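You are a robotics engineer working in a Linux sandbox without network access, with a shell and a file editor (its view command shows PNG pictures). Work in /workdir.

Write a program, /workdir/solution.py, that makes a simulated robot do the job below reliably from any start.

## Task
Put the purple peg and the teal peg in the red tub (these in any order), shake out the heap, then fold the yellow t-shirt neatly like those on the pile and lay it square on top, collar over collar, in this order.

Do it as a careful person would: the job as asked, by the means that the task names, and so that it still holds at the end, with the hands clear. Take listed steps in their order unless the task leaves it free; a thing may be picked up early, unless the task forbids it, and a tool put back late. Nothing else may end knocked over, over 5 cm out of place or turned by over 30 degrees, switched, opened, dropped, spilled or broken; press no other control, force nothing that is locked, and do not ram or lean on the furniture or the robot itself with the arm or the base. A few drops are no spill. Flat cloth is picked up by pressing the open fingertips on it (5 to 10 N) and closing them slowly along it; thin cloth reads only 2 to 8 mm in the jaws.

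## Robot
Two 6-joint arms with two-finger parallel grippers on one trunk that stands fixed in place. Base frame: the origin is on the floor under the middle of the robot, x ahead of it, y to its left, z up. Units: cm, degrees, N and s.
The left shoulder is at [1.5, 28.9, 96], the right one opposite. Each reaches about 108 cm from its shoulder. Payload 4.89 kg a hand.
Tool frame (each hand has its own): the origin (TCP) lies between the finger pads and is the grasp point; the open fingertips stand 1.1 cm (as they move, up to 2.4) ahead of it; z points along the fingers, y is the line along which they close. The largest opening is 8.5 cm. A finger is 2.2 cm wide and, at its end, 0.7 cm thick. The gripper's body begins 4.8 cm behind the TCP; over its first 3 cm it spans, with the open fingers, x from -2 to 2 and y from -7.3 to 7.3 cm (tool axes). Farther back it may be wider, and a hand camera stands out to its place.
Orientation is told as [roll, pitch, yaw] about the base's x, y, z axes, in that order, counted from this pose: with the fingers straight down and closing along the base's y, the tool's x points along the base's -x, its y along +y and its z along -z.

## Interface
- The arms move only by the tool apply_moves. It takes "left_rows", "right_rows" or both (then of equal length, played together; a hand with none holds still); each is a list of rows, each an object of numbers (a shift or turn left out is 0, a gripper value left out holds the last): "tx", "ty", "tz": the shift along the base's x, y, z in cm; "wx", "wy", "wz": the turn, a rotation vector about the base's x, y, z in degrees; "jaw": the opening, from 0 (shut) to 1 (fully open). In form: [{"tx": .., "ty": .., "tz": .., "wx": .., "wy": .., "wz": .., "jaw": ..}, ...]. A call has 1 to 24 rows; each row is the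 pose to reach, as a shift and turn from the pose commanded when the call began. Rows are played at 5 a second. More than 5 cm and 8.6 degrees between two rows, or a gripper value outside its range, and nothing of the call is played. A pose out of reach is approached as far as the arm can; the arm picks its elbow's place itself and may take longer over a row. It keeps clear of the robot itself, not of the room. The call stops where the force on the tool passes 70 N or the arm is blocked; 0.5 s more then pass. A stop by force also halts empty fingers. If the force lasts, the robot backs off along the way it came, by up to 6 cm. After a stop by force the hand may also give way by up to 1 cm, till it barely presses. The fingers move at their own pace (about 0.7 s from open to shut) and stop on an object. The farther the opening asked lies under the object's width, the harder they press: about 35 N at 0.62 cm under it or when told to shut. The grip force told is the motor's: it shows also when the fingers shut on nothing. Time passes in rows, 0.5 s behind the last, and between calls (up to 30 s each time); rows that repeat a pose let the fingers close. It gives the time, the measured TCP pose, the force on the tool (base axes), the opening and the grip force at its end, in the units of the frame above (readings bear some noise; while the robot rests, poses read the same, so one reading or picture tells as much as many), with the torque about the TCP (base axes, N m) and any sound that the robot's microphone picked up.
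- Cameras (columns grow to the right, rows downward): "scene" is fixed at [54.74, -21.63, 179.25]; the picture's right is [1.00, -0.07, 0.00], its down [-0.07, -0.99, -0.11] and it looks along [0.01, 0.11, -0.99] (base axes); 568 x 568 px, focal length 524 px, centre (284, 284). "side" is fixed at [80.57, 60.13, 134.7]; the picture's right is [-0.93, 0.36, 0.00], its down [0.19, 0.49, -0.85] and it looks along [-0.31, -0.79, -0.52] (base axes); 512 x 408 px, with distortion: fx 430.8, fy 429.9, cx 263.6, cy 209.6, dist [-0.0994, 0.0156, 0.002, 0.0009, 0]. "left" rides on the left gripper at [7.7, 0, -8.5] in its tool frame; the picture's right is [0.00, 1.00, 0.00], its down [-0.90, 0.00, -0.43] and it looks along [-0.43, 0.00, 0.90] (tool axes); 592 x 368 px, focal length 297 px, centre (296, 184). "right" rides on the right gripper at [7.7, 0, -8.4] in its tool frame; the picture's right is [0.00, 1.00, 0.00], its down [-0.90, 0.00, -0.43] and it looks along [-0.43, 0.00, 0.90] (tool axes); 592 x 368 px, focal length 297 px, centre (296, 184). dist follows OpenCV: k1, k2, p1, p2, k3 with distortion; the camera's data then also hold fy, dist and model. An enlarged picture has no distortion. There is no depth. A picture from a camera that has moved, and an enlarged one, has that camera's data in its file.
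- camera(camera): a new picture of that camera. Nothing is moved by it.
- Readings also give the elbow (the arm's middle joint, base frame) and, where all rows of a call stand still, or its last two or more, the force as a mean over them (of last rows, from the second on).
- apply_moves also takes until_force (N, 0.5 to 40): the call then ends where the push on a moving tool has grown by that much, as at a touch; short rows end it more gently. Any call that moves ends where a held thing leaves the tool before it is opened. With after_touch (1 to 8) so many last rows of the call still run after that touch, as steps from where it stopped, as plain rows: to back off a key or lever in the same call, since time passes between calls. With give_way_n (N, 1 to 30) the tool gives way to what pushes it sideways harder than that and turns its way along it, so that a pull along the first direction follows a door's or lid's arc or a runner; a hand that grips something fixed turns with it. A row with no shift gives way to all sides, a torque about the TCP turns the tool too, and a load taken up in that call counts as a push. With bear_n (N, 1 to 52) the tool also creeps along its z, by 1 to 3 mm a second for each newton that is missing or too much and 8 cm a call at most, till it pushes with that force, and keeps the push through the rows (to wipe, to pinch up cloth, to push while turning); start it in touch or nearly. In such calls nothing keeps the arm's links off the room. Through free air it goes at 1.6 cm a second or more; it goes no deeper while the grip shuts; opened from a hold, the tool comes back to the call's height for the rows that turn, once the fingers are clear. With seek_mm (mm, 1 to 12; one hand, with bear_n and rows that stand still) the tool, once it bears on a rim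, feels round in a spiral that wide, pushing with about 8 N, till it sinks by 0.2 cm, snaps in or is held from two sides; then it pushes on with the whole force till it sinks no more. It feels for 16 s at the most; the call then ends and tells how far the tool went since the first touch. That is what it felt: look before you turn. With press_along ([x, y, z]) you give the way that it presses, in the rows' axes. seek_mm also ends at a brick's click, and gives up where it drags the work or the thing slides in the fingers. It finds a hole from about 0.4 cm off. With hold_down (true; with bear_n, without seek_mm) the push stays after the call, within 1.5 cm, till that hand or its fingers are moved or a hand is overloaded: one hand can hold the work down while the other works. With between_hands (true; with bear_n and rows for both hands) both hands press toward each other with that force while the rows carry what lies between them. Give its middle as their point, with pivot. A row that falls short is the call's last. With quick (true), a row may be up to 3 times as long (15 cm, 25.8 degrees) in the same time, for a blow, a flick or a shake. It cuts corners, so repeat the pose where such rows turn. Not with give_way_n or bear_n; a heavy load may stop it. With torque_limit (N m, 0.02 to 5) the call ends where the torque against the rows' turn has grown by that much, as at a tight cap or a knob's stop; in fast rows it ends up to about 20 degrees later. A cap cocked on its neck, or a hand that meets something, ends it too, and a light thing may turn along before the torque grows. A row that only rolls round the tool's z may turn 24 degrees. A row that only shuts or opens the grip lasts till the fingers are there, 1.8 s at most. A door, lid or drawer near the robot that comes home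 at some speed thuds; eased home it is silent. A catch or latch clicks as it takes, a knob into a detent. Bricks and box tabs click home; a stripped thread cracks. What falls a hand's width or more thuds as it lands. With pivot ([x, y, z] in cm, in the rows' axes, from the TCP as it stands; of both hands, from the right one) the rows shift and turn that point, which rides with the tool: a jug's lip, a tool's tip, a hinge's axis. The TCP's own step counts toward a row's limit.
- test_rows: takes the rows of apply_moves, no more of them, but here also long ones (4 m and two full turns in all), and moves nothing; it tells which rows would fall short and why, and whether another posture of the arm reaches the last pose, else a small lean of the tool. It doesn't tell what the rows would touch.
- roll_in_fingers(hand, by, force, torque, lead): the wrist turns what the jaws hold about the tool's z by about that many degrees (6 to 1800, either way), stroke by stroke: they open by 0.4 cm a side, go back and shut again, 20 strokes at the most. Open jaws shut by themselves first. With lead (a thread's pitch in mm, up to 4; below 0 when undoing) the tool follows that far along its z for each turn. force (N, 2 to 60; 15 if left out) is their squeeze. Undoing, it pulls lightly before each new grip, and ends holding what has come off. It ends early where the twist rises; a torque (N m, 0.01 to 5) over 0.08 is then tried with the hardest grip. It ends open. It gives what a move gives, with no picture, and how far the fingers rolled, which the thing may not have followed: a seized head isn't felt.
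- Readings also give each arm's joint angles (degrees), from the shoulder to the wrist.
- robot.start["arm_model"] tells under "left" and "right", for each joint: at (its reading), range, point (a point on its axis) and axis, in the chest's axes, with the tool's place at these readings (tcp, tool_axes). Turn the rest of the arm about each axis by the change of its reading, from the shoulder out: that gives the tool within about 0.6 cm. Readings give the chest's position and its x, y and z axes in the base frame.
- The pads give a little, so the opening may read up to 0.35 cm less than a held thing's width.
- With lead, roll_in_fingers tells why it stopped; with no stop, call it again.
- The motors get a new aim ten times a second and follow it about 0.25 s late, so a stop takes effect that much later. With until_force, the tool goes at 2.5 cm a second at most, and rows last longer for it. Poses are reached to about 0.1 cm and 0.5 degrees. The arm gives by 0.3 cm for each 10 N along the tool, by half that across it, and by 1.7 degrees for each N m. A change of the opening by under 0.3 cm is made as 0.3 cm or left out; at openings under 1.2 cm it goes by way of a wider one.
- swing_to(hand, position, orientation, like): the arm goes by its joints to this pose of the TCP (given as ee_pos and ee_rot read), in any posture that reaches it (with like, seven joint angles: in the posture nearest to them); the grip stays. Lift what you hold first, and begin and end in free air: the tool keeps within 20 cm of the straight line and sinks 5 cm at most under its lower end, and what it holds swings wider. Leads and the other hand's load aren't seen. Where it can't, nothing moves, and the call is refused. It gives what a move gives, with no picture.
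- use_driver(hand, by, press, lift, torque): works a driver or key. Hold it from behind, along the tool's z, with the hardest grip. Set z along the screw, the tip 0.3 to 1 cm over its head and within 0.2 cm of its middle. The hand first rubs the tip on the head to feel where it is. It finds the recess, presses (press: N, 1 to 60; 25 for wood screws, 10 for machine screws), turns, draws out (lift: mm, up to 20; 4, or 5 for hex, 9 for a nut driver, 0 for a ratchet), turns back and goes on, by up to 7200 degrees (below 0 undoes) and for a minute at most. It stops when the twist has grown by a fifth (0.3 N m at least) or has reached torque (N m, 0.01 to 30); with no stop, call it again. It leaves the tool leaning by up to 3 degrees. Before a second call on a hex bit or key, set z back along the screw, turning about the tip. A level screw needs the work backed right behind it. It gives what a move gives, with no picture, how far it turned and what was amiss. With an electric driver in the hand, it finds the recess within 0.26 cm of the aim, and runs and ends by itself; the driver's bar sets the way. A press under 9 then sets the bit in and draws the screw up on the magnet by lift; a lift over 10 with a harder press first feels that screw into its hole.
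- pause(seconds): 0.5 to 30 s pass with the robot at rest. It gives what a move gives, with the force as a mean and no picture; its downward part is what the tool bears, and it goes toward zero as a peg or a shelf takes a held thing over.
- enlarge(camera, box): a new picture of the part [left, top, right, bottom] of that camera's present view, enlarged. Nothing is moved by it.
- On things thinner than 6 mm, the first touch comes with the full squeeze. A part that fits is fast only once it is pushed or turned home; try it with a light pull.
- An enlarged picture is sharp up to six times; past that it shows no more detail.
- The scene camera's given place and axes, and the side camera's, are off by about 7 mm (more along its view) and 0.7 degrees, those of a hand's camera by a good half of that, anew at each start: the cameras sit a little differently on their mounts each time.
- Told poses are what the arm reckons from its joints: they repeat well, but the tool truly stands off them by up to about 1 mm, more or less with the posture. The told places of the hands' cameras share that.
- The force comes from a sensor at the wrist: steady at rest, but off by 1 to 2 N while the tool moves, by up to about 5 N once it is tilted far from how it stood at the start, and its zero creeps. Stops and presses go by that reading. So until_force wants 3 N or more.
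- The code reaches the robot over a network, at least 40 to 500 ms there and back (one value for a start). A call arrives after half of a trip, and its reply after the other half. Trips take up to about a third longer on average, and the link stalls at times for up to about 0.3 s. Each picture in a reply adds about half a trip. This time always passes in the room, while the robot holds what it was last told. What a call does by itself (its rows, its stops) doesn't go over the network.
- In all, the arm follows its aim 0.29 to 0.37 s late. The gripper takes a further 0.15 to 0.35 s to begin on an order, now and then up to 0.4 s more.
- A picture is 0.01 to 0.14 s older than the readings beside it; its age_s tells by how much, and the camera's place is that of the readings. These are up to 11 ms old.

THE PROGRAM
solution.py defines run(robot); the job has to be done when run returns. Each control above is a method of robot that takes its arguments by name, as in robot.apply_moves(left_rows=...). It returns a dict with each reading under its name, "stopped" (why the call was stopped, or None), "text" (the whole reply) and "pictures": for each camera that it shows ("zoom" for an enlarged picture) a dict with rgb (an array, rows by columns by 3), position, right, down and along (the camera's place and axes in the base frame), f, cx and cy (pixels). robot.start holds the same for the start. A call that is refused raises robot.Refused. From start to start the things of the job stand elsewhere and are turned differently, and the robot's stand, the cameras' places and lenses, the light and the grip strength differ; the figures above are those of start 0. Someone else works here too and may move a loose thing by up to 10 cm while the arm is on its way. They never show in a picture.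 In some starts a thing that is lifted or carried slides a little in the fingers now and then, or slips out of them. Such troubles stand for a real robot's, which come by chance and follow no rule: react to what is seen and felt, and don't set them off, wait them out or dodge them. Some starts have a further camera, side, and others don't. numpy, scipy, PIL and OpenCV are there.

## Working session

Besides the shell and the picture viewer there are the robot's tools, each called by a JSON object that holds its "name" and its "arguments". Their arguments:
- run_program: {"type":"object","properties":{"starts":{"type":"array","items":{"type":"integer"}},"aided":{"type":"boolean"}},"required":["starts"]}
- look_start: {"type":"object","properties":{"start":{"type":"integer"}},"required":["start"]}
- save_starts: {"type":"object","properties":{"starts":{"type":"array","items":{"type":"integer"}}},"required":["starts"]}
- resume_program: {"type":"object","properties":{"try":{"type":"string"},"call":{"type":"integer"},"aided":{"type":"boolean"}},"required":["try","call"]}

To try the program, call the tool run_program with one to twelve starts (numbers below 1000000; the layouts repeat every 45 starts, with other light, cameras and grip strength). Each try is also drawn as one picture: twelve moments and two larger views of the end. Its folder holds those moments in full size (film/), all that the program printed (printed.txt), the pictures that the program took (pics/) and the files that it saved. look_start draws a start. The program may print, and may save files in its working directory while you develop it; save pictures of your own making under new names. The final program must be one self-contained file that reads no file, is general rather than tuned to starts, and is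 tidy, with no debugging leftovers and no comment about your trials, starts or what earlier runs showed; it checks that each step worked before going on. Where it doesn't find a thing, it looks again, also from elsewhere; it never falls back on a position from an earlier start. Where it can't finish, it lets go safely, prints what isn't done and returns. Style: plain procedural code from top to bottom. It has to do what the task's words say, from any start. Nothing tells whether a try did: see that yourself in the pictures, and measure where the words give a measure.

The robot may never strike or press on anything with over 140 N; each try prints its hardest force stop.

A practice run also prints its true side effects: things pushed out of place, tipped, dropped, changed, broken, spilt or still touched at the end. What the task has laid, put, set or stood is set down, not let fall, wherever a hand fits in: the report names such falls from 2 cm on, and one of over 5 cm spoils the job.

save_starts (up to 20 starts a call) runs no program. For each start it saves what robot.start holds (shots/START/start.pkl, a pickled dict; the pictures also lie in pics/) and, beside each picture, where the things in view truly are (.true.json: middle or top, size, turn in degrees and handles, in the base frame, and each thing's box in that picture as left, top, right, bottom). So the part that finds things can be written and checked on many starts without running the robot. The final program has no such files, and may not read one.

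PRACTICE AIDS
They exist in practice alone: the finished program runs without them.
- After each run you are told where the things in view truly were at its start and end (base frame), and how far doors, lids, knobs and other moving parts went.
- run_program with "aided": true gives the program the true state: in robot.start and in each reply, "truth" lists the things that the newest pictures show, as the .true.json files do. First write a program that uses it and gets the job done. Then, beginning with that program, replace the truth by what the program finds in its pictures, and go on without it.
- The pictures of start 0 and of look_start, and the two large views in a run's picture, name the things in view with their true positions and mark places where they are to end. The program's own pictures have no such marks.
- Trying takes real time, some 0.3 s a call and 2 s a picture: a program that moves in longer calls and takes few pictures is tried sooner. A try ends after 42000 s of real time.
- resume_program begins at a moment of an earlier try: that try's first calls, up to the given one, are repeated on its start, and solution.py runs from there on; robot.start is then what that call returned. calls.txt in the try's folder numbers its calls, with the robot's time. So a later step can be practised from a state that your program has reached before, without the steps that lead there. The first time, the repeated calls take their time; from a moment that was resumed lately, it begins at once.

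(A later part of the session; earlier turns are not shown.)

View /workdir/pics/m.png

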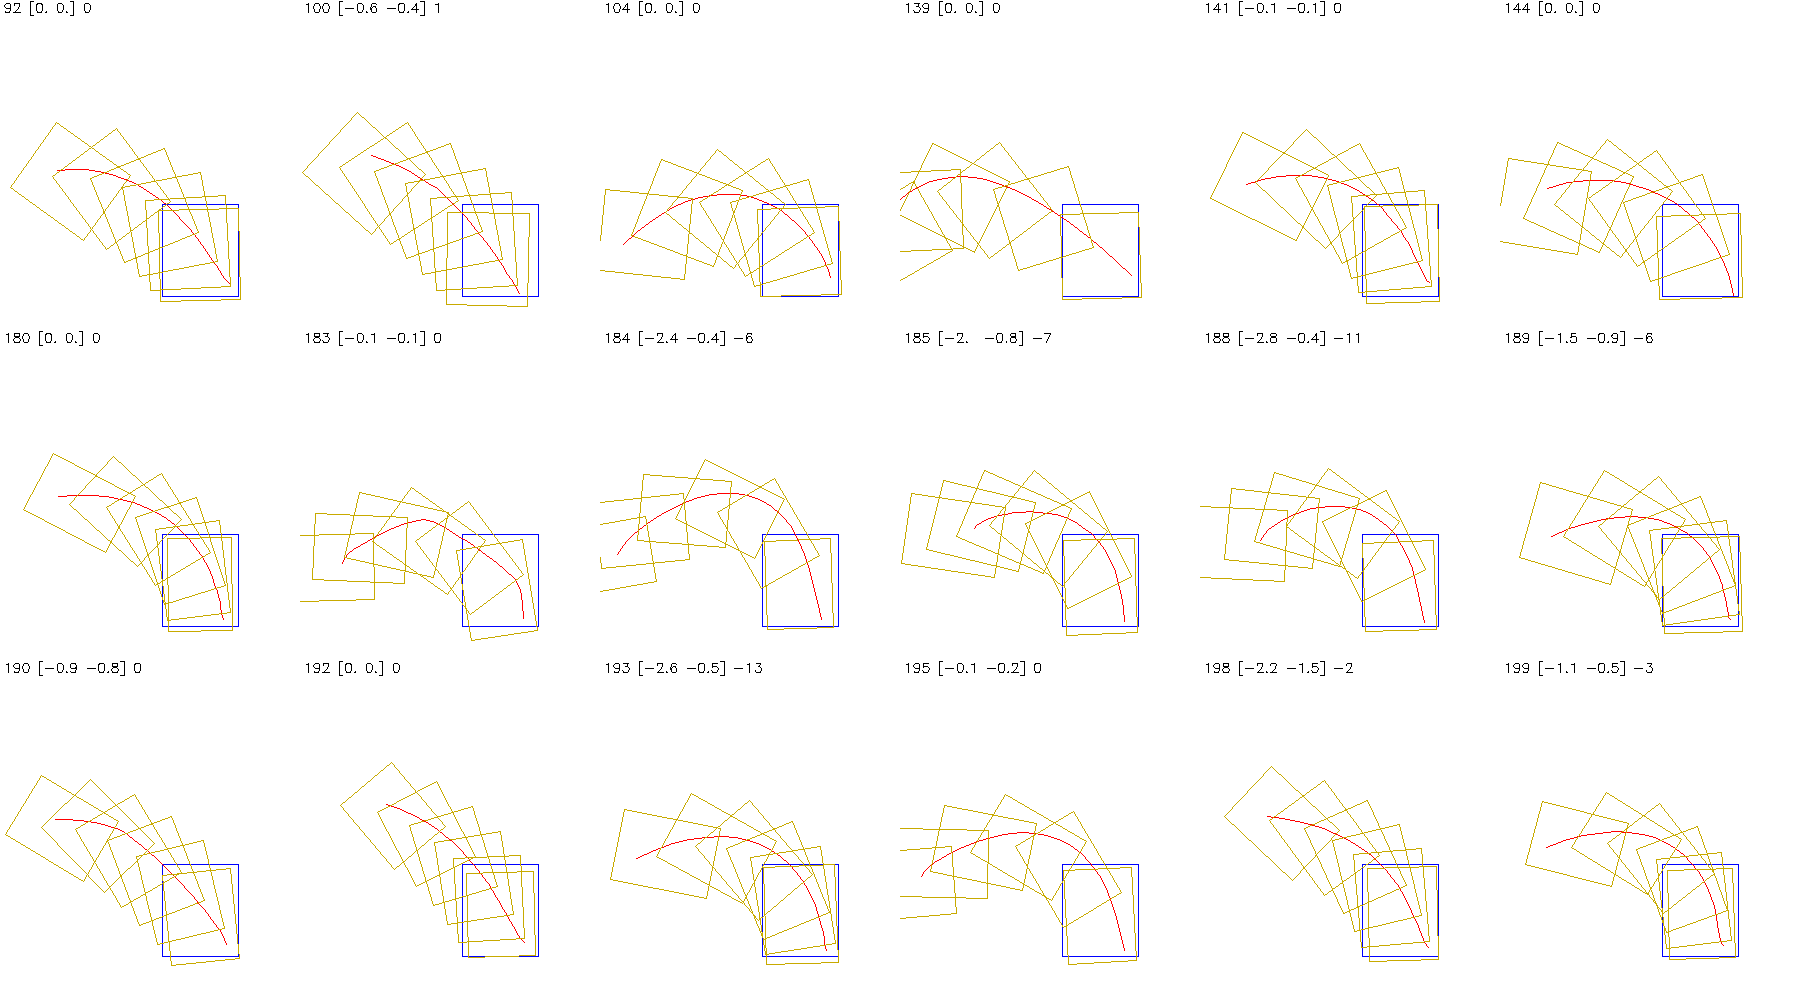

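```bash
cd /workdir; ls; ls src src/p; wc -l src/p/*; cat build.sh; cat src/p/1_head.py src/p/2_arm.py
```

```text
build.sh
chain.py
col.py
fit2.py
fitcol.py
layouts.pkl
lib.py
mk.sh
mock.py
mock0.py
mockall.sh
mont.py
ortho.py
pics
runs
score.py
shots
solution.py
src
start0
sub.py
tab.py
view.py
src:
dev.py
e1.py
e2.py
e3.py
e4.py
p
v11.py
v12.py
v13.py
v14.py
v8.py
xlib.py

src/p:
1_head.py
2_arm.py
3_see.py
4_pegs.py
5_cloth.py
  159 src/p/1_head.py
  247 src/p/2_arm.py
  264 src/p/3_see.py
  116 src/p/4_pegs.py
  464 src/p/5_cloth.py
 1250 total
#!/bin/bash
# build.sh dev [variants.py] | final
cd /workdir
if [ "$1" = final ]; then cat src/p/*.py | grep -v '#dev$' > solution.py
else (cat src/p/*.py src/dev.py; if [ -n "$2" ]; then cat "$2"; else echo 'VARIANTS = {}'; fi) > solution.py; fi
python3 -c "import ast;ast.parse(open('/workdir/solution.py').read())"; wc -l solution.py
"""Put two pegs in a tub, then shake out a t-shirt, fold it and lay it on a pile.

Units are cm, degrees and N, in the robot's base frame. The pose of a hand is the
vector [x, y, z, yaw, lean_x, lean_y, opening]: where its shut fingertips are, its
roll about the fingers, which way and how far the fingers lean from straight down,
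and the gap between the jaws.
"""
import cv2
import numpy as np
from scipy import ndimage
from scipy.spatial.transform import Rotation

HANDS = ("left", "right")
SIDE = {"left": 1, "right": -1}
FULL_OPENING = 8.5
FINGER_LENGTH = 2.4          # from the TCP to the shut fingertips
FINGERS_DOWN = np.diag([-1.0, 1.0, -1.0])

# The arms: the foot of each, the link lengths, and how far the wrist may be from the foot.
ARM_FOOT = {"left": np.array([6.0, 42.0, 96.0]), "right": np.array([6.0, -42.0, 96.0])}
UPPER_ARM, FOREARM, WRIST_OFFSET, WRIST_LINK, TOOL_LENGTH = 42.5, 39.2, 13.4, 10.0, 26.6
MAX_STRETCH = 80.4
MAX_ROLL = 165.0
MAX_REACH = 105.5            # of the fingertips, near the table

# Balls that cover an arm. Each row: the share of the upper arm and of the forearm, then cm
# inward, along the wrist link, and along the tool's z, x and y, and last the radius.
BALLS = np.array(
    [[share, 0, 13.8, 0, 0, 0, 0, 9.5] for share in (0.5, 0.75, 1)]
    + [[1, 0, 1, 0, 0, 0, 0, 9.0]]
    + [[1, share, 1, 0, 0, 0, 0, 5.5] for share in (0.25, 0.45, 0.65, 0.85)]
    + [[1, 1, inward, 0, 0, 0, 0, 4.5] for inward in (-1, 6)]
    + [[1, 1, 13.4, link, 0, 0, 0, 5.7] for link in (-3, 1, 5)]
    + [[1, 1, 13.4, 10, along, 0, 0, 4.5] for along in (-3, 0.5, 4, 8, 12, 15.5)]
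    + [[1, 1, 13.4, 10, 15.7, 7.7, 0, 3.3]]
    + [[1, 1, 13.4, 10, 18.8, 0, jaw, 2.7] for jaw in (-1, 1)]
    + [[1, 1, 13.4, 10, 24.4, 0, jaw, 1.0] for jaw in (-0.75, 0.75)])
LOW_BALLS = slice(6, None)   # those that can come near the table

# The map of the table top, indexed by x and y.
CELL = 0.25
MAP_CORNER = np.array([20.0, -85.0])
MAP = np.stack(np.meshgrid(np.arange(480), np.arange(600), indexing="ij"), -1) * CELL + MAP_CORNER

CRUISE = 15.0                # height over the table at which empty hands cross it
RIM_OVERHANG = 1.5           # how far the rim of a tall thing may stand out over its foot
ELBOW_ROOM = 5.5             # and how far a pinching hand wants to be from that rim
HELD_WIDTH = 0.08            # shut jaws that read more than this hold something
THICKEST_CLOTH = 1.9         # and cloth reads less than this

HEAP_OPENING = 5.5
EDGE_OPENING = 4.2
FOLD_OPENING = 5.0
EDGE_CLEARANCE = 1.5         # how far outside a cloth's edge the outer finger comes down
EDGE_BITE = EDGE_OPENING - EDGE_CLEARANCE
EDGE_FOLLOW = 0.7
SLEEVE_DROP = 28.0           # how far the shirt hangs down from its sleeves
HEM_DROP = 39.5              # and from its hem
SWING_REACH = 36.0           # how far past the hem's place the hands swing
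FOLD_ARCH = 0.8
FOLD_LEAN = 12.0
WIDTH_MARGIN = -0.3
TAPER = 1.4
COLLAR_SHIFT = 1.5
LENGTH_MARGIN = 0.7
HEM_OPENING = 4.2
FLIP_DRAG = 3.0
FLIP_LEAN = 15.0
CORNER_OPENING = 5.0
CORNER_FOLLOW = 0.7
CORNER_TILT = 0.0
DRAG_LIFT = 6.0
DRAG_SPREAD = 8.0            # the mean distance of a folded shirt's friction from its middle

state = {}


class Mishap(Exception):
    """A step went wrong in a way that a new attempt may mend."""


class Missed(Mishap):
    """A pinch failed and left the shirt much as it lay."""


class GiveUp(Exception):
    """The job cannot be finished."""


# ---------------------------------------------------------------- plane geometry

def heading(angle):
    return np.array([np.cos(np.radians(angle)), np.sin(np.radians(angle))])


def angle_of(vector):
    return np.degrees(np.arctan2(vector[1], vector[0]))


def left_of(vector):
    return np.array([-vector[1], vector[0]])


def axes_of(axis):
    """The rows that turn (ahead, to the left) along this axis into x and y."""
    return np.array([axis, left_of(axis)])


def unit(vector):
    return vector / (np.linalg.norm(vector, axis=-1, keepdims=True) + 1e-9)


def wrap(angle, period=360.0):
    return (angle + period / 2) % period - period / 2


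def cells(mask):
    return MAP[mask]


def map_value(layer, points):
    index = np.rint((np.asarray(points)[..., :2] - MAP_CORNER) / CELL).astype(int)
    return layer[np.clip(index[..., 0], 0, layer.shape[0] - 1), np.clip(index[..., 1], 0, layer.shape[1] - 1)]


def farthest(points, direction):
    """The middle of the few points that lie farthest in this direction."""
    if not len(points):
        raise Mishap("the shirt does not lie as expected")
    along = points @ direction
    return points[along > along.max() - 0.35].mean(0)


def rectangle(points):
    """The smallest rectangle round the points: middle, long axis, length and width."""
    middle, (first, second), angle = cv2.minAreaRect(points.astype(np.float32))
    axis = heading(angle if first >= second else angle + 90)
    return {"middle": np.array(middle), "axis": axis, "length": max(first, second), "width": min(first, second)}


def outline(points, outward, stations):
    """How far the points reach outward at each station along the direction to its left."""
    along, across = points @ outward, points @ left_of(outward)
    return np.array([along[abs(across - station) < 0.5].max(initial=-1e3) for station in stations])


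def edge_line(points, outward, one_end, other_end):
    """The straight edge on the outward side, between two points: a point of it and its normal."""
    stations = np.linspace(one_end @ left_of(outward), other_end @ left_of(outward), 33)
    reach = outline(points, outward, stations)
    along = stations - stations[16]
    slope = np.median((reach[16:] - reach[:17]) / (along[16:] - along[:17]))
    offset = np.median(reach - slope * along)
    on_line = abs(reach - offset - slope * along) < 0.5
    if on_line.sum() > 12:
        slope, offset = np.polyfit(along[on_line], reach[on_line], 1)
    return offset * outward + stations[16] * left_of(outward), unit(outward - slope * left_of(outward))


# ---------------------------------------------------------------- the arms

def pose(place, height, yaw, lean=(0, 0), opening=0.0):
    """A pose at a height over the table."""
    return np.array([place[0], place[1], state["table"] + height, yaw, lean[0], lean[1], opening], float)


def shifted(start, by=(0, 0), up=0.0, opening=None):
    moved = start + np.array([by[0], by[1], up, 0, 0, 0, 0])
    if opening is not None:
        moved[6] = opening
    return moved


def tool_axes(poses):
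    zero = np.zeros(len(poses))
    lean = Rotation.from_rotvec(np.radians(np.column_stack([poses[:, 5], -poses[:, 4], zero])))
    roll = Rotation.from_rotvec(np.radians(np.column_stack([zero, zero, poses[:, 3]])))
    return (lean * roll).as_matrix() @ FINGERS_DOWN


def finger_shortening(opening):
    """How far the fingertips draw back as the jaws open."""
    return 5.7 - np.sqrt(5.7 ** 2 - (opening / 2 - 0.5) ** 2)


def turned_pose(tips, turn, near_yaw, opening):
    """The pose of a hand that is turned so from pointing straight down."""
    fingers = turn.apply([0, 0, -1])
    lean = unit(fingers[:2]) * np.degrees(np.arccos(np.clip(-fingers[2], -1, 1)))
    roll = Rotation.from_rotvec(np.radians([lean[1], -lean[0], 0])).inv() * turn
    return np.array([*tips, near_yaw + wrap(np.degrees(roll.as_rotvec()[2]) - near_yaw), *lean, opening])


def measured_pose(hand, near_yaw):
    reply = state["reply"]
    turn = Rotation.from_euler("xyz", reply[hand + "_ee_rot"], degrees=True)
    tips = reply[hand + "_ee_pos"] + turn.apply([0, 0, -FINGER_LENGTH])
    return turned_pose(tips, turn, near_yaw, min(reply[hand + "_width"], FULL_OPENING))


def arm_balls(hand, poses):
    """For each pose: the middles of the balls that cover the arm, and by how many cm it is
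    out of reach or too near the table and the things on it."""
    axes = tool_axes(poses)
    fingers = axes[:, :, 2]
    flange = poses[:, :3] - TOOL_LENGTH * fingers - ARM_FOOT[hand]
    distance = np.maximum(np.hypot(flange[:, 0], flange[:, 1]), WRIST_OFFSET)
    bearing = np.arctan2(flange[:, 1], flange[:, 0]) + SIDE[hand] * np.arcsin(WRIST_OFFSET / distance)
    normal = np.column_stack([-np.sin(bearing), np.cos(bearing), 0 * bearing])
    inward = -SIDE[hand] * normal
    link = unit(np.cross(fingers, normal))
    wrist = flange - WRIST_LINK * link - WRIST_OFFSET * inward
    stretch = np.linalg.norm(wrist, axis=1, keepdims=True)
    along = (UPPER_ARM ** 2 - FOREARM ** 2 + stretch ** 2) / (2 * stretch)
    elbow = unit(wrist) * along + np.cross(unit(wrist), normal) * np.sqrt(np.maximum(UPPER_ARM ** 2 - along ** 2, 0))
    knuckle = axes[:, :, 1] * (2.0 + 0.32 * poses[:, 6:])
    parts = np.stack([elbow, wrist - elbow, inward, link, fingers, axes[:, :, 0], knuckle], 1)
    balls = ARM_FOOT[hand] + BALLS[:, :7] @ parts

    roll = np.arctan2((axes[:, :, 1] * link).sum(1), (axes[:, :, 1] * np.cross(link, fingers)).sum(1))
    strain = np.maximum(stretch[:, 0] - MAX_STRETCH, 0) * 3 + np.maximum(np.degrees(abs(roll)) - MAX_ROLL, 0)
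    low = balls[:, LOW_BALLS]
    gap = np.full(low.shape[:2], 99.0)
    for height, distances in state["obstacles"]:
        above = np.maximum(low[..., 2] - state["table"] - height, 0)
        gap = np.minimum(gap, np.hypot(np.maximum(map_value(distances, low), 0), above))
    return balls, strain + np.maximum(BALLS[LOW_BALLS, 7] + 0.6 - gap, 0).max(1)


def within_reach(hand, places, radius=MAX_REACH):
    """The places, drawn toward the arm's foot where they lie too far from it."""
    offsets = places - ARM_FOOT[hand][:2]
    return ARM_FOOT[hand][:2] + offsets * np.minimum(radius / np.linalg.norm(offsets, axis=-1, keepdims=True), 1)


def overlap(balls, other_balls):
    """By how many cm the two arms come too near each other."""
    gaps = np.linalg.norm(balls[:, :, None] - other_balls[:, None], axis=-1) - BALLS[:, 7, None] - BALLS[:, 7]
    return np.maximum(-gaps.min((1, 2)), 0)


def choose(options):
    """From each hand's (poses, costs), the cheapest poses that are in reach and clear."""
    wanted = list(options)
    options = {hand: options.get(hand, (state[hand][None], np.zeros(1))) for hand in HANDS}
    balls, costs, strains, best = {}, {}, {}, {}
    for hand, (poses, cost) in options.items():
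        balls[hand], strains[hand] = arm_balls(hand, poses)
        costs[hand] = cost + 40 * strains[hand]
        best[hand] = costs[hand].argmin()
    for weight in (0.3, 1, 4, 30):
        if not overlap(*[balls[hand][best[hand]][None] for hand in HANDS])[0]:
            break
        for hand, other in (HANDS, HANDS[::-1]):
            few = np.argsort(costs[hand])[:250]
            best[hand] = few[(costs[hand][few] + weight * overlap(balls[hand][few], balls[other][best[other]][None])).argmin()]
    tight(options, balls, strains, best)  #dev
    return {hand: options[hand][0][best[hand]] for hand in wanted}


def leaning(wish, before=None):
    """Options for choose: the wished pose with any lean, the nearer the wish and the pose before the cheaper."""
    steps = np.arange(-70, 71, 5.0)
    poses = np.tile(wish, (len(steps) ** 2, 1))
    poses[:, 4:6] += np.stack(np.meshgrid(steps, steps), -1).reshape(-1, 2)
    poses = poses[np.hypot(poses[:, 4], poses[:, 5]) <= 75]
    cost = ((poses[:, 4:6] - wish[4:6]) ** 2).sum(1) / 400
    if before is not None:
        cost += ((poses[:, 4:6] - before[4:6]) ** 2).sum(1) / 600
    return poses, cost


def pitched(place, yaws, opening, tilt=(0, 0)):
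    """Options for choose: poses with both fingertips on the table, the more upright the cheaper."""
    poses = np.array([pose(place + 0.6 * np.sin(np.radians(2 * pitch)) * heading(yaw), 1.1 * abs(np.sin(np.radians(pitch))),
                           yaw, pitch * heading(yaw) + tilt, opening) for yaw in yaws for pitch in range(-44, 61, 4)])
    return poses, (poses[:, 4:6] ** 2).sum(1) / 400 + (wrap(poses[:, 3] - yaws[0], 180) / 15) ** 2


def with_leans(wishes):
    """A run of wished poses, each given the lean that keeps it in reach and clear."""
    goals, before = [], state
    for wish in wishes:
        before = choose({hand: leaning(wish[hand], before.get(hand)) for hand in wish})
        goals.append(before)
    return goals


def tcp_and_turn(poses):
    axes = tool_axes(poses)
    return poses[:, :3] - FINGER_LENGTH * axes[:, :, 2], Rotation.from_matrix(axes)


def rows_through(goals, pace=4.5):
    """Each hand's poses, one for each row, on straight legs through the goals."""
    now = {hand: state[hand] for hand in HANDS if any(hand in goal for goal in goals)}
    rows = {hand: [] for hand in now}
    for goal in goals:
        count = 1
        for hand in goal:
            places, turns = tcp_and_turn(np.linspace(now[hand], goal[hand], 9))
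            step = np.linalg.norm(np.diff(places, axis=0), axis=1).max() / pace
            turn = np.degrees((turns[1:] * turns[:-1].inv()).magnitude()).max() / 8.2
            count = max(count, int(np.ceil(8 * max(step, turn))))
        for hand in now:
            leg = np.linspace(now[hand], goal.get(hand, now[hand]), count + 1)[1:]
            leg[:, 6] = leg[-1, 6]
            rows[hand] += list(leg)
            now[hand] = leg[-1]
    return {hand: np.array(poses) for hand, poses in rows.items()}


def play(rows, **options):
    """Plays the rows. Returns why they ended early, or None."""
    for first in range(0, len(next(iter(rows.values()))), 24):
        arguments = {}
        for hand in rows:
            poses = np.vstack([state[hand], rows[hand][first:first + 24]])
            places, turns = tcp_and_turn(poses)
            steps = np.hstack([places[1:] - places[0], np.degrees((turns[1:] * turns[0].inv()).as_rotvec())])
            arguments[hand + "_rows"] = [dict(zip(("tx", "ty", "tz", "wx", "wy", "wz"), step)) for step in steps.tolist()]
            for row, was, opening in zip(arguments[hand + "_rows"], poses[:, 6], poses[1:, 6]):
                if opening != was:
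                    row["jaw"] = float(opening / FULL_OPENING)
            state[hand] = poses[-1]
        reply = state["reply"] = state["robot"].apply_moves(**arguments, **options)
        brief(reply, len(poses) - 1, options)  #dev
        reached = {hand: measured_pose(hand, state[hand][3]) for hand in rows}
        trouble = reply["stopped"]
        if not trouble and any(np.linalg.norm(reached[hand][:3] - state[hand][:3]) > 1.5 for hand in rows):
            trouble = "a hand fell short of its goal"
        if trouble:
            for hand in rows:
                gripping = state[hand][6] < 1.4 and reached[hand][6] < 2.4
                state[hand] = shifted(reached[hand], opening=state[hand][6] if gripping else None)
            return trouble
    return None


def move(*goals, pace=4.5):
    trouble = play(rows_through(goals, pace))
    if trouble:
        raise Mishap(trouble)


def tightness(rows):
    """The worst want of reach or room along the rows, in cm."""
    shapes = [arm_balls(hand, rows.get(hand, state[hand][None])) for hand in HANDS]
    return (overlap(shapes[0][0], shapes[1][0]) + shapes[0][1] + shapes[1][1]).max()


def parked(hand):
    return np.array([52, 36 * SIDE[hand], state["table"] + 38, 0, 0, 0, state[hand][6]])


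def raised(poses):
    """The poses lifted to the height at which hands cross the table."""
    return choose({hand: leaning(shifted(low, up=max(state["table"] + CRUISE - low[2], 0))) for hand, low in poses.items()})


def travel(goal):
    """Takes hands up, across the table and down to the goal, by a way that keeps the arms apart."""
    start, above = raised({hand: state[hand] for hand in goal}), raised(goal)
    ways = [[above]]
    for hand in goal:
        aside = shifted(start[hand], (0, 12 * SIDE[hand]))
        ways += [[{hand: above[hand]}, above], [{hand: aside}, above], [{**above, hand: parked(hand)}, above]]
    ways.append([{hand: parked(hand) for hand in goal}, above])
    ways = [distinct([start, *way, goal]) for way in ways]
    if ways[0]:
        move(*min(ways, key=lambda way: round(tightness(rows_through(way)), 1) + 0.01 * len(way)))


def distinct(goals):
    """The goals without those that change nothing."""
    now, kept = {hand: state[hand] for hand in HANDS}, []
    for goal in goals:
        if any(abs(goal[hand] - now[hand]).max() > 0.01 for hand in goal):
            kept.append(goal)
            now.update(goal)
    return kept


def feel(above, depth):
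    """Lowers the shut right hand from a pose until it touches. Returns the height of what it touched."""
    travel({"left": parked("left"), "right": above})
    if not play(rows_through([{"right": shifted(above, up=-depth)}], 2.0), until_force=4):
        raise GiveUp("nothing was felt where a top was seen")
    touched = state["right"][2] - 0.7 * np.sin(np.radians(np.hypot(*above[4:6])))
    move({"right": above})
    return touched


def holds(hand):
    return state[hand][6] < 1.4 and state["reply"][hand + "_width"] > HELD_WIDTH


def hold_cloth(hands):
    return all(holds(hand) and state["reply"][hand + "_width"] < THICKEST_CLOTH for hand in hands)


def check_grip(hands):
    if not hold_cloth(hands):
        raise Mishap("the cloth slipped out of the fingers")
```

```bash
cd /workdir; cat src/p/3_see.py
```

```text
# ---------------------------------------------------------------- seeing

def tints(rgb):
    """Redness, yellowness and brightness of each pixel, as logarithms relative to the table's wood."""
    level = np.log(cv2.GaussianBlur(rgb.astype(np.float32), (0, 0), 0.7) + 6)
    tint = np.dstack([level[..., 0] - level[..., 1], level[..., 1] - level[..., 2], level[..., 1]])
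    wood = (abs(tint[..., 0] - 0.2) < 0.15) & (abs(tint[..., 1] - 0.35) < 0.16) & (tint[..., 2] > 4.6)
    if wood.mean() < 0.01:
        return tint - np.float32([0.17, 0.32, 5.15])
    wood &= tint[..., 1] > np.percentile(tint[wood][:, 1], 80) - 0.08
    return tint - np.median(tint[wood], 0)


def coloured(tint, colour):
    red, yellow, bright = np.moveaxis(tint, -1, 0)
    if colour == "wood":
        return (abs(red) < 0.16) & (yellow > -0.115) & (yellow < 0.25) & (bright > -0.9)
    if colour == "yellow":
        return (abs(red) < 0.25) & (yellow >= 0.25) & (bright > -1.8)
    if colour == "red":
        return (red > 0.36) & (yellow > -0.4) & (bright > -2.2)
    if colour == "purple":
        return (red > 0.0) & (yellow < -0.62) & (bright > -1.8)
    if colour == "teal":
        return (red < -0.68) & (yellow > -0.48) & (bright > -1.0)
    if colour == "blue":
        return (red < -0.28) & (yellow < -0.42) & (bright > -1.3)
    return (abs(red) < 0.3) & (yellow < -0.15) & (bright > -0.3)


def photograph(hand):
    """A picture from a hand's camera, with its tints. The part that the fingers may hide is blanked."""
    picture = dict(state["robot"].camera(camera=hand)["pictures"][hand])
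    keep(hand, picture)  #dev
    picture["tint"] = tints(picture["rgb"])
    rows, columns = np.indices(picture["rgb"].shape[:2])
    between_fingers = (state["reply"][hand + "_width"] / 2 - 1.0) / 10.8
    low = (rows - picture["cy"]) / picture["f"] > 0.13
    picture["tint"][low & (abs(columns - picture["cx"]) / picture["f"] > between_fingers)] = np.nan
    return picture


def from_above(picture, height, every=1):
    """The picture's tints on the map, for things at this height over the table. Unseen cells are NaN."""
    places = MAP[::every, ::every]
    rays = np.dstack([places, np.full(places.shape[:2], state["table"] + height)]) - picture["position"]
    right, down, depth = np.moveaxis(rays @ np.column_stack([picture[axis] for axis in ("right", "down", "along")]), -1, 0)
    scale = picture["f"] / np.maximum(depth, 1e-3)
    columns, rows = np.clip(picture["cx"] + right * scale, -9, 9999), np.clip(picture["cy"] + down * scale, -9, 9999)
    return cv2.remap(picture["tint"], columns.astype(np.float32), rows.astype(np.float32), cv2.INTER_LINEAR,
                     borderValue=(np.nan,) * 3)


def blurred(layer, radius):
    return cv2.GaussianBlur(layer.astype(np.float32), (0, 0), radius / CELL)


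def agreed(views, colour, share=0.5):
    """The cells that have the colour in this share of the views that show them."""
    votes = blurred(sum(coloured(view, colour) for view in views), 0.35)
    return votes > share * blurred(sum(np.isfinite(view[..., 0]) for view in views), 0.35) + 1e-3


def distance_from(mask):
    return cv2.distanceTransform((~mask).astype(np.uint8), cv2.DIST_L2, 5) * CELL


def closed(mask, radius):
    """The mask with its gaps of this radius filled."""
    return distance_from(distance_from(mask) > radius) > radius


def patches(mask, least_area):
    """The mask's connected patches with their holes filled, largest first."""
    contours = cv2.findContours(mask.astype(np.uint8), cv2.RETR_EXTERNAL, cv2.CHAIN_APPROX_SIMPLE)[0]
    contours = [contour for contour in contours if cv2.contourArea(contour) * CELL ** 2 >= least_area]
    return [cv2.drawContours(np.zeros(mask.shape, np.uint8), [contour], 0, 1, -1) > 0
            for contour in sorted(contours, key=cv2.contourArea, reverse=True)]


def hull(mask):
    corners = cv2.convexHull(cv2.findNonZero(mask.astype(np.uint8)))
    return cv2.fillConvexPoly(np.zeros(mask.shape, np.uint8), corners, 1) > 0


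def viewpoints(place, height, direction, slant=25):
    """Options for choose: poses whose camera, at this height, looks at the place along a direction."""
    poses = []
    slants = np.arange(slant, 56, 3.0)
    for each in slants:
        view = pose(place - height * np.tan(np.radians(each)) * heading(direction), height, direction,
                    (each - 16) * heading(direction), FULL_OPENING)
        view[:3] -= tool_axes(view[None])[0] @ [7.7, 0, -8.5 - FINGER_LENGTH]
        poses.append(view)
    return np.array(poses), (slants - slant) / 10


def look(place, height=58):
    """Pictures of the place from both hands."""
    travel(choose({hand: viewpoints(place, height, -33 * SIDE[hand]) for hand in HANDS}))
    return [photograph(hand) for hand in HANDS]


def map_table(pictures):
    """Notes the table top, the room that is free for cloth, and the things that the hands must clear."""
    views = [from_above(picture, 0) for picture in pictures]
    free = np.any([blurred(coloured(view, "wood") | coloured(view, "yellow"), 0.6) > 0.5 for view in views], 0)
    for shirt in patches(agreed(views, "yellow", 0.3), 60):
        free |= hull(shirt) & (distance_from(shirt) < 3)
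    for tub in patches(agreed([from_above(picture, 2.8) for picture in pictures], "red", 0.3), 40):
        free &= ~tub
    largest = patches(free, 500)
    if not largest:
        raise Mishap("the table is not in view")
    state["top"] = hull(largest[0])
    state["room"] = distance_from(~free) - distance_from(free)
    unseen = np.all([np.isnan(view[..., 0]) for view in views], 0)
    things = ~free & (distance_from(unseen | ~state["top"]) > 1.5)
    low = distance_from(agreed(views, "red", 0.3)) < 2.5
    middling = distance_from(agreed(views, "blue", 0.3)) < 6
    state["obstacles"] = [(0.0, distance_from(state["top"]))]
    for height, part in ((3.2, things & low), (4.5, things & middling)):
        found = patches(part, 40)
        if found:
            state["obstacles"].append((height, distance_from(np.any(found, 0))))
    state["elbow room"] = np.full(free.shape, 99.0)
    for tall in patches(things & ~low & ~middling, 40):
        box = rectangle(cells(tall))
        beyond = abs((MAP - box["middle"]) @ axes_of(box["axis"]).T) - [box["length"] / 2, box["width"] / 2]
        rim = (beyond.max(-1) < RIM_OVERHANG) & (distance_from(tall) < 5)
        state["elbow room"] = np.minimum(state["elbow room"], distance_from(rim))
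    state["obstacles"].append((9.0, state["elbow room"]))


def survey():
    """Finds the table, its height by sight and then by touch, and returns the middle of the work."""
    state["table"] = min(state[hand][2] for hand in HANDS) - 28
    travel({hand: np.array([46, 20 * SIDE[hand] - 4, 128, -15 * SIDE[hand], 5, -2 * SIDE[hand], FULL_OPENING])
            for hand in HANDS})
    pictures = [photograph(hand) for hand in HANDS]
    heights, mismatch = np.arange(-22, 22, 0.5), []
    for height in heights:
        first, second = [from_above(picture, height, 3) for picture in pictures]
        both = np.isfinite(first[..., 0] + second[..., 0])
        differ = sum(coloured(first, colour) != coloured(second, colour) for colour in ("wood", "red", "purple", "teal"))
        mismatch.append(differ[both].mean() if both.any() else 9)
    state["table"] += heights[ndimage.gaussian_filter1d(np.array(mismatch), 1.5).argmin()]
    note("table by sight", state["table"])  #dev
    map_table(pictures)

    bare = np.all([~coloured(from_above(picture, 0), "yellow") for picture in pictures], 0) & (state["room"] > 0)
    ease = np.minimum(distance_from(~bare), 8) - 0.05 * np.linalg.norm(MAP - [65, -10], axis=-1)
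    spot = MAP.reshape(-1, 2)[ease.argmax()]
    state["table"] = feel(pose(spot, 4, 0), 9)
    note("table by touch", state["table"], spot)  #dev
    map_table(pictures)
    return pictures


def find_shirt(pictures, height, share=0.5):
    """The shirt's cells on the map and the views that they were taken from."""
    views = [from_above(picture, height) for picture in pictures]
    found = patches(closed(agreed(views, "yellow", share), 0.8), 60)
    if not found:
        raise Mishap("the shirt is not in view")
    state["shirt"] = cells(found[0]).mean(0)
    return found[0], views


def find_folded(pictures, height):
    """The folded shirt's cells, with those of its print, which may lie along its edge."""
    shirt, views = find_shirt(pictures, height)
    near = distance_from(hull(shirt)) < 5
    votes = 0
    for view in views:
        painted = coloured(view, "white") & (view[..., 2] > -0.1) & (state["elbow room"] > 2)
        cloth = near & (blurred(coloured(view, "yellow") | painted, 0.2) > 0.5)
        votes += sum(patches(closed(cloth, 1.8), 60)[:1])
    return patches(blurred(votes + 0.1 * shirt, 0.5) > len(views) / 2, 60)[0]


def print_area(shirt, views, colours):
    """How many square cm of the shirt show these colours of its print."""
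    inside = distance_from(~hull(shirt)) > 0.8
    return sum((agreed(views, colour, 0.4) & inside).sum() for colour in colours) * CELL ** 2


def measure_shirt(shirt, axis):
    """The frame of a shirt, spread or folded, whose collar lies along about this axis: the middle of its
    lower edge, its axis, the body's width and length, and how far it reaches out to either side."""
    points = cells(shirt)
    low, high = np.percentile(points @ axis, (1, 99))
    high = min(low + 19, high - 3.5)
    edges = [edge_line(points, side * left_of(axis), (low + 2.5) * axis, high * axis) for side in (1, -1)]
    left = unit(edges[0][1] - edges[1][1])
    axis = -left_of(left)
    middle = (edges[0][0] + edges[1][0]) / 2
    width = (edges[0][0] - edges[1][0]) @ left
    origin = middle - np.median(outline(points - middle, -axis, np.linspace(-0.4, 0.4, 9) * width)) * axis
    length = np.sort(outline(points - origin, axis, np.arange(-8, 9, 2)))[-3]
    return {"origin": origin, "axis": axis, "width": width, "length": length, "middle": origin + length / 2 * axis,
            "sides": [((points - origin) @ (side * left)).max() for side in (1, -1)], "area": len(points) * CELL ** 2}


def find_pile(pictures):
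    for picture in pictures:
        found = patches(coloured(from_above(picture, 3), "blue") & (distance_from(state["top"]) < 3), 60)
        if found:
            return {"middle": cells(found[0]).mean(0), "height": 4.0}
    return None


def pile_pictures():
    """Pictures of the pile from two sides."""
    place, pictures = state["pile"]["middle"], []
    for direction in (-42, 42):
        direction += angle_of(place - ARM_FOOT["right"][:2])
        travel({"left": parked("left"), **choose({"right": viewpoints(place, 40, direction)})})
        pictures.append(photograph("right"))
    return pictures


def collar_end(pictures, folded, height):
    """The direction, along the rectangle of a folded shirt, of the end at which its collar shows."""
    brightness = np.nanmean([from_above(picture, height)[..., 2] for picture in pictures] + [MAP[..., 0] * 0], 0)
    detail = abs(blurred(brightness, 0.25) - blurred(brightness, 0.8))
    along = (MAP - folded["middle"]) @ folded["axis"]
    central = abs((MAP - folded["middle"]) @ left_of(folded["axis"])) < 5.5
    ahead, behind = [detail[central & (abs(end * along - folded["length"] / 2 + 4.7) < 2.3)].mean() for end in (1, -1)]
    note("collar detail", round(ahead, 4), round(behind, 4))  #dev
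    return folded["axis"] * (1 if ahead > behind else -1)


def measure_pile(pictures, height):
    """The frame of the pile's top shirt."""
    views = [from_above(picture, height - 1.0) for picture in pictures]
    found = patches(agreed(views, "blue", 0.6) & (distance_from(state["top"]) < 5), 150)
    if not found:
        raise Mishap("the pile is not in view")
    axis = collar_end(pictures, rectangle(cells(found[0])), height - 0.5)
    return {**measure_shirt(found[0], axis), "height": height}


def locate_pile():
    """Looks at the pile until it is found where it was expected. Returns the last pictures."""
    for _ in range(3):
        pictures = pile_pictures()
        before, state["pile"] = state["pile"], measure_pile(pictures, state["pile"]["height"])
        note("pile", state["pile"]); snap("pile")  #dev
        if np.linalg.norm(state["pile"]["middle"] - before["middle"]) < 5:
            break
    return pictures


def study_pile(pictures):
    """Finds the pile, feels its height and measures its top shirt."""
    state["pile"] = search(find_pile, pictures, "pile")
    pictures = locate_pile()
    spot = state["pile"]["middle"] - 3 * unit(state["pile"]["middle"] - ARM_FOOT["right"][:2])
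    height = feel(choose({"right": leaning(pose(spot, 11, 90))})["right"], 10) - state["table"]
    state["pile"] = measure_pile(pictures, height)
    note("pile felt", state["pile"])  #dev
```

```bash
cd /workdir; cat src/p/4_pegs.py; cat src/dev.py; cat src/v14.py
```

```text
# ---------------------------------------------------------------- the pegs

def find_thing(pictures, colour, height, lengths, widths):
    """The rectangle of a thing of this colour and size on the table, or None."""
    for picture in pictures:
        view = from_above(picture, height)
        mask = coloured(view, colour) & (distance_from(state["top"]) < lengths[0] / 2)
        for shirt in patches(coloured(view, "yellow"), 60):
            mask &= ~hull(shirt)
        for patch in patches(closed(mask, 0.5), 3):
            thing = rectangle(cells(patch))
            whole = np.isfinite(view[distance_from(patch) < 0.8]).all()
            if whole and lengths[0] < thing["length"] < lengths[1] and widths[0] < thing["width"] < widths[1]:
                return thing
    return None


def find_peg(pictures, colour):
    return find_thing(pictures, colour, 1.0, (6, 11.5), (0.8, 4.5))


def find_tub(pictures):
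    return find_thing(pictures, "red", 2.6, (12, 19), (6.5, 13))


def search(finder, pictures, name):
    """What the finder makes of the pictures; failing that, of new ones from all over the table."""
    thing = finder(pictures)
    top = cells(state["top"])
    near = top[np.linalg.norm(top, axis=1) < 105].mean(0)
    for offset in ((0, 0), (-15, 0), (0, -22), (0, 22), (12, -10)):
        if thing is not None:
            break
        thing = finder(look(near + offset, 52))
    if thing is None:
        raise GiveUp("the %s was not found" % name)
    return thing


def in_tub(peg, tub):
    offset = peg["middle"] - tub["middle"]
    return (abs(offset @ tub["axis"]) < tub["length"] / 2 - 2.5
            and abs(offset @ left_of(tub["axis"])) < tub["width"] / 2 - 0.8)


def nearer_hand(place):
    return min(HANDS, key=lambda hand: np.linalg.norm(place - ARM_FOOT[hand][:2]))


def home_in(hand, thing, finder, height, opening):
    """Hovers over a thing and looks again until it is found right below the hand."""
    other = HANDS[1 - HANDS.index(hand)]
    for _ in range(4):
        wish = pose(thing["middle"], height, wrap(angle_of(thing["axis"]), 180), opening=opening)
        travel({other: parked(other), **choose({hand: leaning(wish)})})
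        seen = finder([photograph(hand)])
        if seen is None:
            travel(choose({hand: leaning(pose(thing["middle"] - [8, 0], 32, 0, opening=opening))}))
            seen = finder([photograph(hand)])
            if seen is None:
                break
        elif np.linalg.norm(seen["middle"] - thing["middle"]) < 2.5:
            return seen
        thing = seen
    raise Mishap("a thing is no longer where it was seen")


def put_peg_in_tub(colour, peg, tub, corner):
    hand = nearer_hand(peg["middle"])
    peg = home_in(hand, peg, lambda pictures: find_peg(pictures, colour), 9, 5.5)
    note(colour, peg); snap("peg")  #dev
    yaw = state[hand][3] + wrap(angle_of(peg["axis"]) - state[hand][3], 180)
    grasp = shifted(choose({hand: pitched(peg["middle"], [yaw], 5.5)})[hand], up=0.3)
    move({hand: shifted(grasp, up=2.5)})
    if play(rows_through([{hand: grasp}], 1.0), until_force=8):
        raise Mishap("the fingers came down on something")
    move({hand: shifted(grasp, opening=1.3)})
    move({hand: shifted(state[hand], up=8)})
    if not 1.4 < state["reply"][hand + "_width"] < 2.4:
        raise Mishap("the peg is not in the fingers")

    tub = home_in(hand, tub, find_tub, 19, 1.3)
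    note("tub", tub); snap("tub")  #dev
    axis = tub["axis"] * np.sign(tub["axis"] @ heading(state[hand][3]))
    spot = tub["middle"] + corner * (1.5 * left_of(axis) + 1.8 * axis)
    over = pose(spot, 4.5, state[hand][3] + wrap(angle_of(axis) - state[hand][3]), opening=1.3)
    move({hand: over})
    play(rows_through([{hand: shifted(over, up=-3.8)}], 1.0), until_force=5)
    if state[hand][2] - state["table"] > 3.0:
        raise Mishap("the peg does not go into the tub")
    move({hand: shifted(state[hand], opening=2.6)})
    move({hand: shifted(over, up=14.5, opening=2.6)})
    return [photograph(hand)]


def put_pegs_in_tub(pictures):
    tub = search(find_tub, pictures, "red tub")
    pegs = {colour: search(lambda new: find_peg(new, colour), pictures, colour + " peg") for colour in ("purple", "teal")}
    for _ in range(6):
        outside = [colour for colour in pegs if not in_tub(pegs[colour], tub)]
        if not outside:
            return
        for colour in outside:
            try:
                put_peg_in_tub(colour, pegs[colour], tub, 1 if colour == "purple" else -1)
            except Mishap as mishap:
                note("MISHAP", mishap)  #dev
                let_go()
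                break
        pictures = look(np.mean([tub["middle"]] * 2 + [peg["middle"] for peg in pegs.values()], 0), 52)
        tub = search(find_tub, pictures, "red tub")
        pegs = {colour: search(lambda new: find_peg(new, colour), pictures, colour + " peg") for colour in pegs}
        note("pegs", [in_tub(peg, tub) for peg in pegs.values()]); snap("pegs")  #dev
    raise GiveUp("a peg would not go into the tub")




# ---- development hooks
import os, time, pickle, sys
_LOG = open('log.txt', 'a'); _D = {'pics': [], 'n': 0, 't0': time.time(), 'truth': None}
np.set_printoptions(precision=1, suppress=True, linewidth=250)
def _fmt(x):
    if isinstance(x, dict): return '{' + ' '.join('%s:%s' % (k, _fmt(v)) for k, v in x.items() if k != 'cells') + '}'
    if isinstance(x, (list, tuple)): return '[' + ' '.join(_fmt(v) for v in x) + ']'
    if isinstance(x, (float, np.floating)): return '%.4g' % x
    if isinstance(x, np.ndarray) and x.shape == (2,) and abs(np.linalg.norm(x) - 1) < 1e-3: return '<%.1f>' % angle_of(x)
    return str(x)
def note(*a): _LOG.write(' '.join(_fmt(x) for x in a) + '\n'); _LOG.flush()
def _caller():
    f = sys._getframe(2); names = []
    while f and len(names) < 2:
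        if f.f_code.co_name not in ('play', 'move', 'choose', 'with_leans', '<listcomp>', '<dictcomp>'): names.append(f.f_code.co_name)
        f = f.f_back
    return '<'.join(names)
def brief(r, n, options):
    extra = [l for l in r['text'].split('\n') if l and not l.startswith(('clock', 'left_', 'right_', 'chest')) and 'joints allow' not in l]
    note('  .', _caller(), 'n%d' % n, options or '', 'clk', r['clock'], 'real %.0f' % (time.time() - _D['t0']),
         *['| %s F%s w%.2f' % (measured_pose(h, state[h][3])[:6], np.array(r[h + '_contact_force']), r[h + '_width']) for h in HANDS], r['stopped'] or '', extra or '')
def tight(options, balls, strains, best):
    o = overlap(*[balls[h][best[h]][None] for h in HANDS])[0]; s = [strains[h][best[h]] for h in HANDS]
    if o > 0.3 or max(s) > 0.3: note('  TIGHT', _caller(), 'overlap', o, 'strain', s, *[options[h][0][best[h]] for h in HANDS])
class _Spy:
    def __init__(s, robot): s.r = robot; s.Refused = robot.Refused
    def __getattr__(s, k): return getattr(s.r, k)
    def camera(s, camera):
        r = s.r.camera(camera=camera)
        if r.get('truth'): _D['truth'] = {**(_D['truth'] or {}), **{t['name']: t for t in r['truth']}}
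        return r
def keep(cam, picture): _D['pics'] = _D['pics'][-3:] + [(cam, dict(picture), state['reply'].get(cam + '_width'))]
def snap(tag, mask=None, n=2):
    _D['n'] += 1; t = (_D['truth'] or {}).get('yellow t-shirt')
    if t and tag not in ('peg', 'tub', 'pegs', 'pile'): note('TRUTH', tag, {k: v for k, v in t.items() if k not in ('name', 'box', 'corners')})
    pickle.dump({'pics': _D['pics'][-n:], 'truth': _D['truth'], 'mask': None if mask is None else np.packbits(mask), 'table': state['table'],
                 'hands': {h: state[h] for h in HANDS}, 'pile': {k: v for k, v in state.get('pile', {}).items() if k != 'cells'}}, open('%02d_%s.pkl' % (_D['n'], tag), 'wb'))
def _shots(tag, cams):
    _D['truth'] = {k: v for k, v in (_D['truth'] or {}).items() if k != 'yellow t-shirt'}
    for c in cams: keep(c, state['robot'].camera(camera=c)['pictures'][c])
    snap(tag, n=len(cams))
def hand_shots(tag, hands):
    if tag in SHOTS: _shots(tag + 'H', list(hands))
def fixed_shots(tag):
    if tag in SHOTS: _shots(tag + 'F', [c for c in ('side', 'scene') if c in state['robot'].start['pictures']][:2])
SHOTS = ('trouble',)
def start_number(): return int(os.getcwd().split('start')[-1].split('_')[0])
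def variant():
    state['robot'] = _Spy(state['robot'])
    v = VARIANTS.get(start_number(), {}); globals().update(v); note('variant', v)
_find_site = find_site
def find_site(footprint, reached, angles, wish):
    o, a = _find_site(footprint, reached, angles, wish); _D['n'] += 1
    im = np.dstack([np.clip(state['room'] * 20 + 128, 0, 255).astype('u1')] * 3); im[state['room'] < 0, 2] = 0
    for h, d in state["obstacles"][-1:]: im[abs(d) < 0.3] = (255, 0, 255)
    for p in o + np.array(footprint) @ np.array([a, left_of(a)]): cv2.circle(im, tuple(int(v) for v in ((p - MAP_CORNER) / CELL)[::-1]), 2, (0, 0, 255), -1)
    cv2.imwrite('%02d_site.png' % _D['n'], np.rot90(im)); return o, a
_CV = {'std': {}, 'small': dict(CORNER_OPENING=3.9, CORNER_FOLLOW=1.0), 'push': dict(CORNER_FOLLOW=1.35), 'tilt': dict(CORNER_TILT=22., CORNER_FOLLOW=0.9)}
VARIANTS = {180 + n: dict(WIDTH_MARGIN=w, TAPER=t, FLIP_DRAG=f, HEM_OPENING=h, **_CV[c]) for n, w, t, c, f, h in [
    (0, -0.3, 0.8, 'tilt', 3., 4.2), (3, -1.1, 1.4, 'std', 7., 4.2), (4, -0.3, 2.0, 'small', 3., 5.2), (9, -1.1, 0.8, 'std', 7., 5.2),
    (10, -0.3, 1.4, 'std', 3., 4.2), (5, -1.1, 2.0, 'tilt', 7., 5.2), (8, -0.3, 0.8, 'small', 7., 4.2), (12, -1.1, 1.4, 'push', 3., 5.2),
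    (13, -0.3, 2.0, 'push', 7., 4.2), (15, -1.1, 0.8, 'small', 3., 4.2), (18, -0.3, 1.4, 'tilt', 7., 5.2), (19, -1.1, 2.0, 'std', 3., 4.2)]}
```

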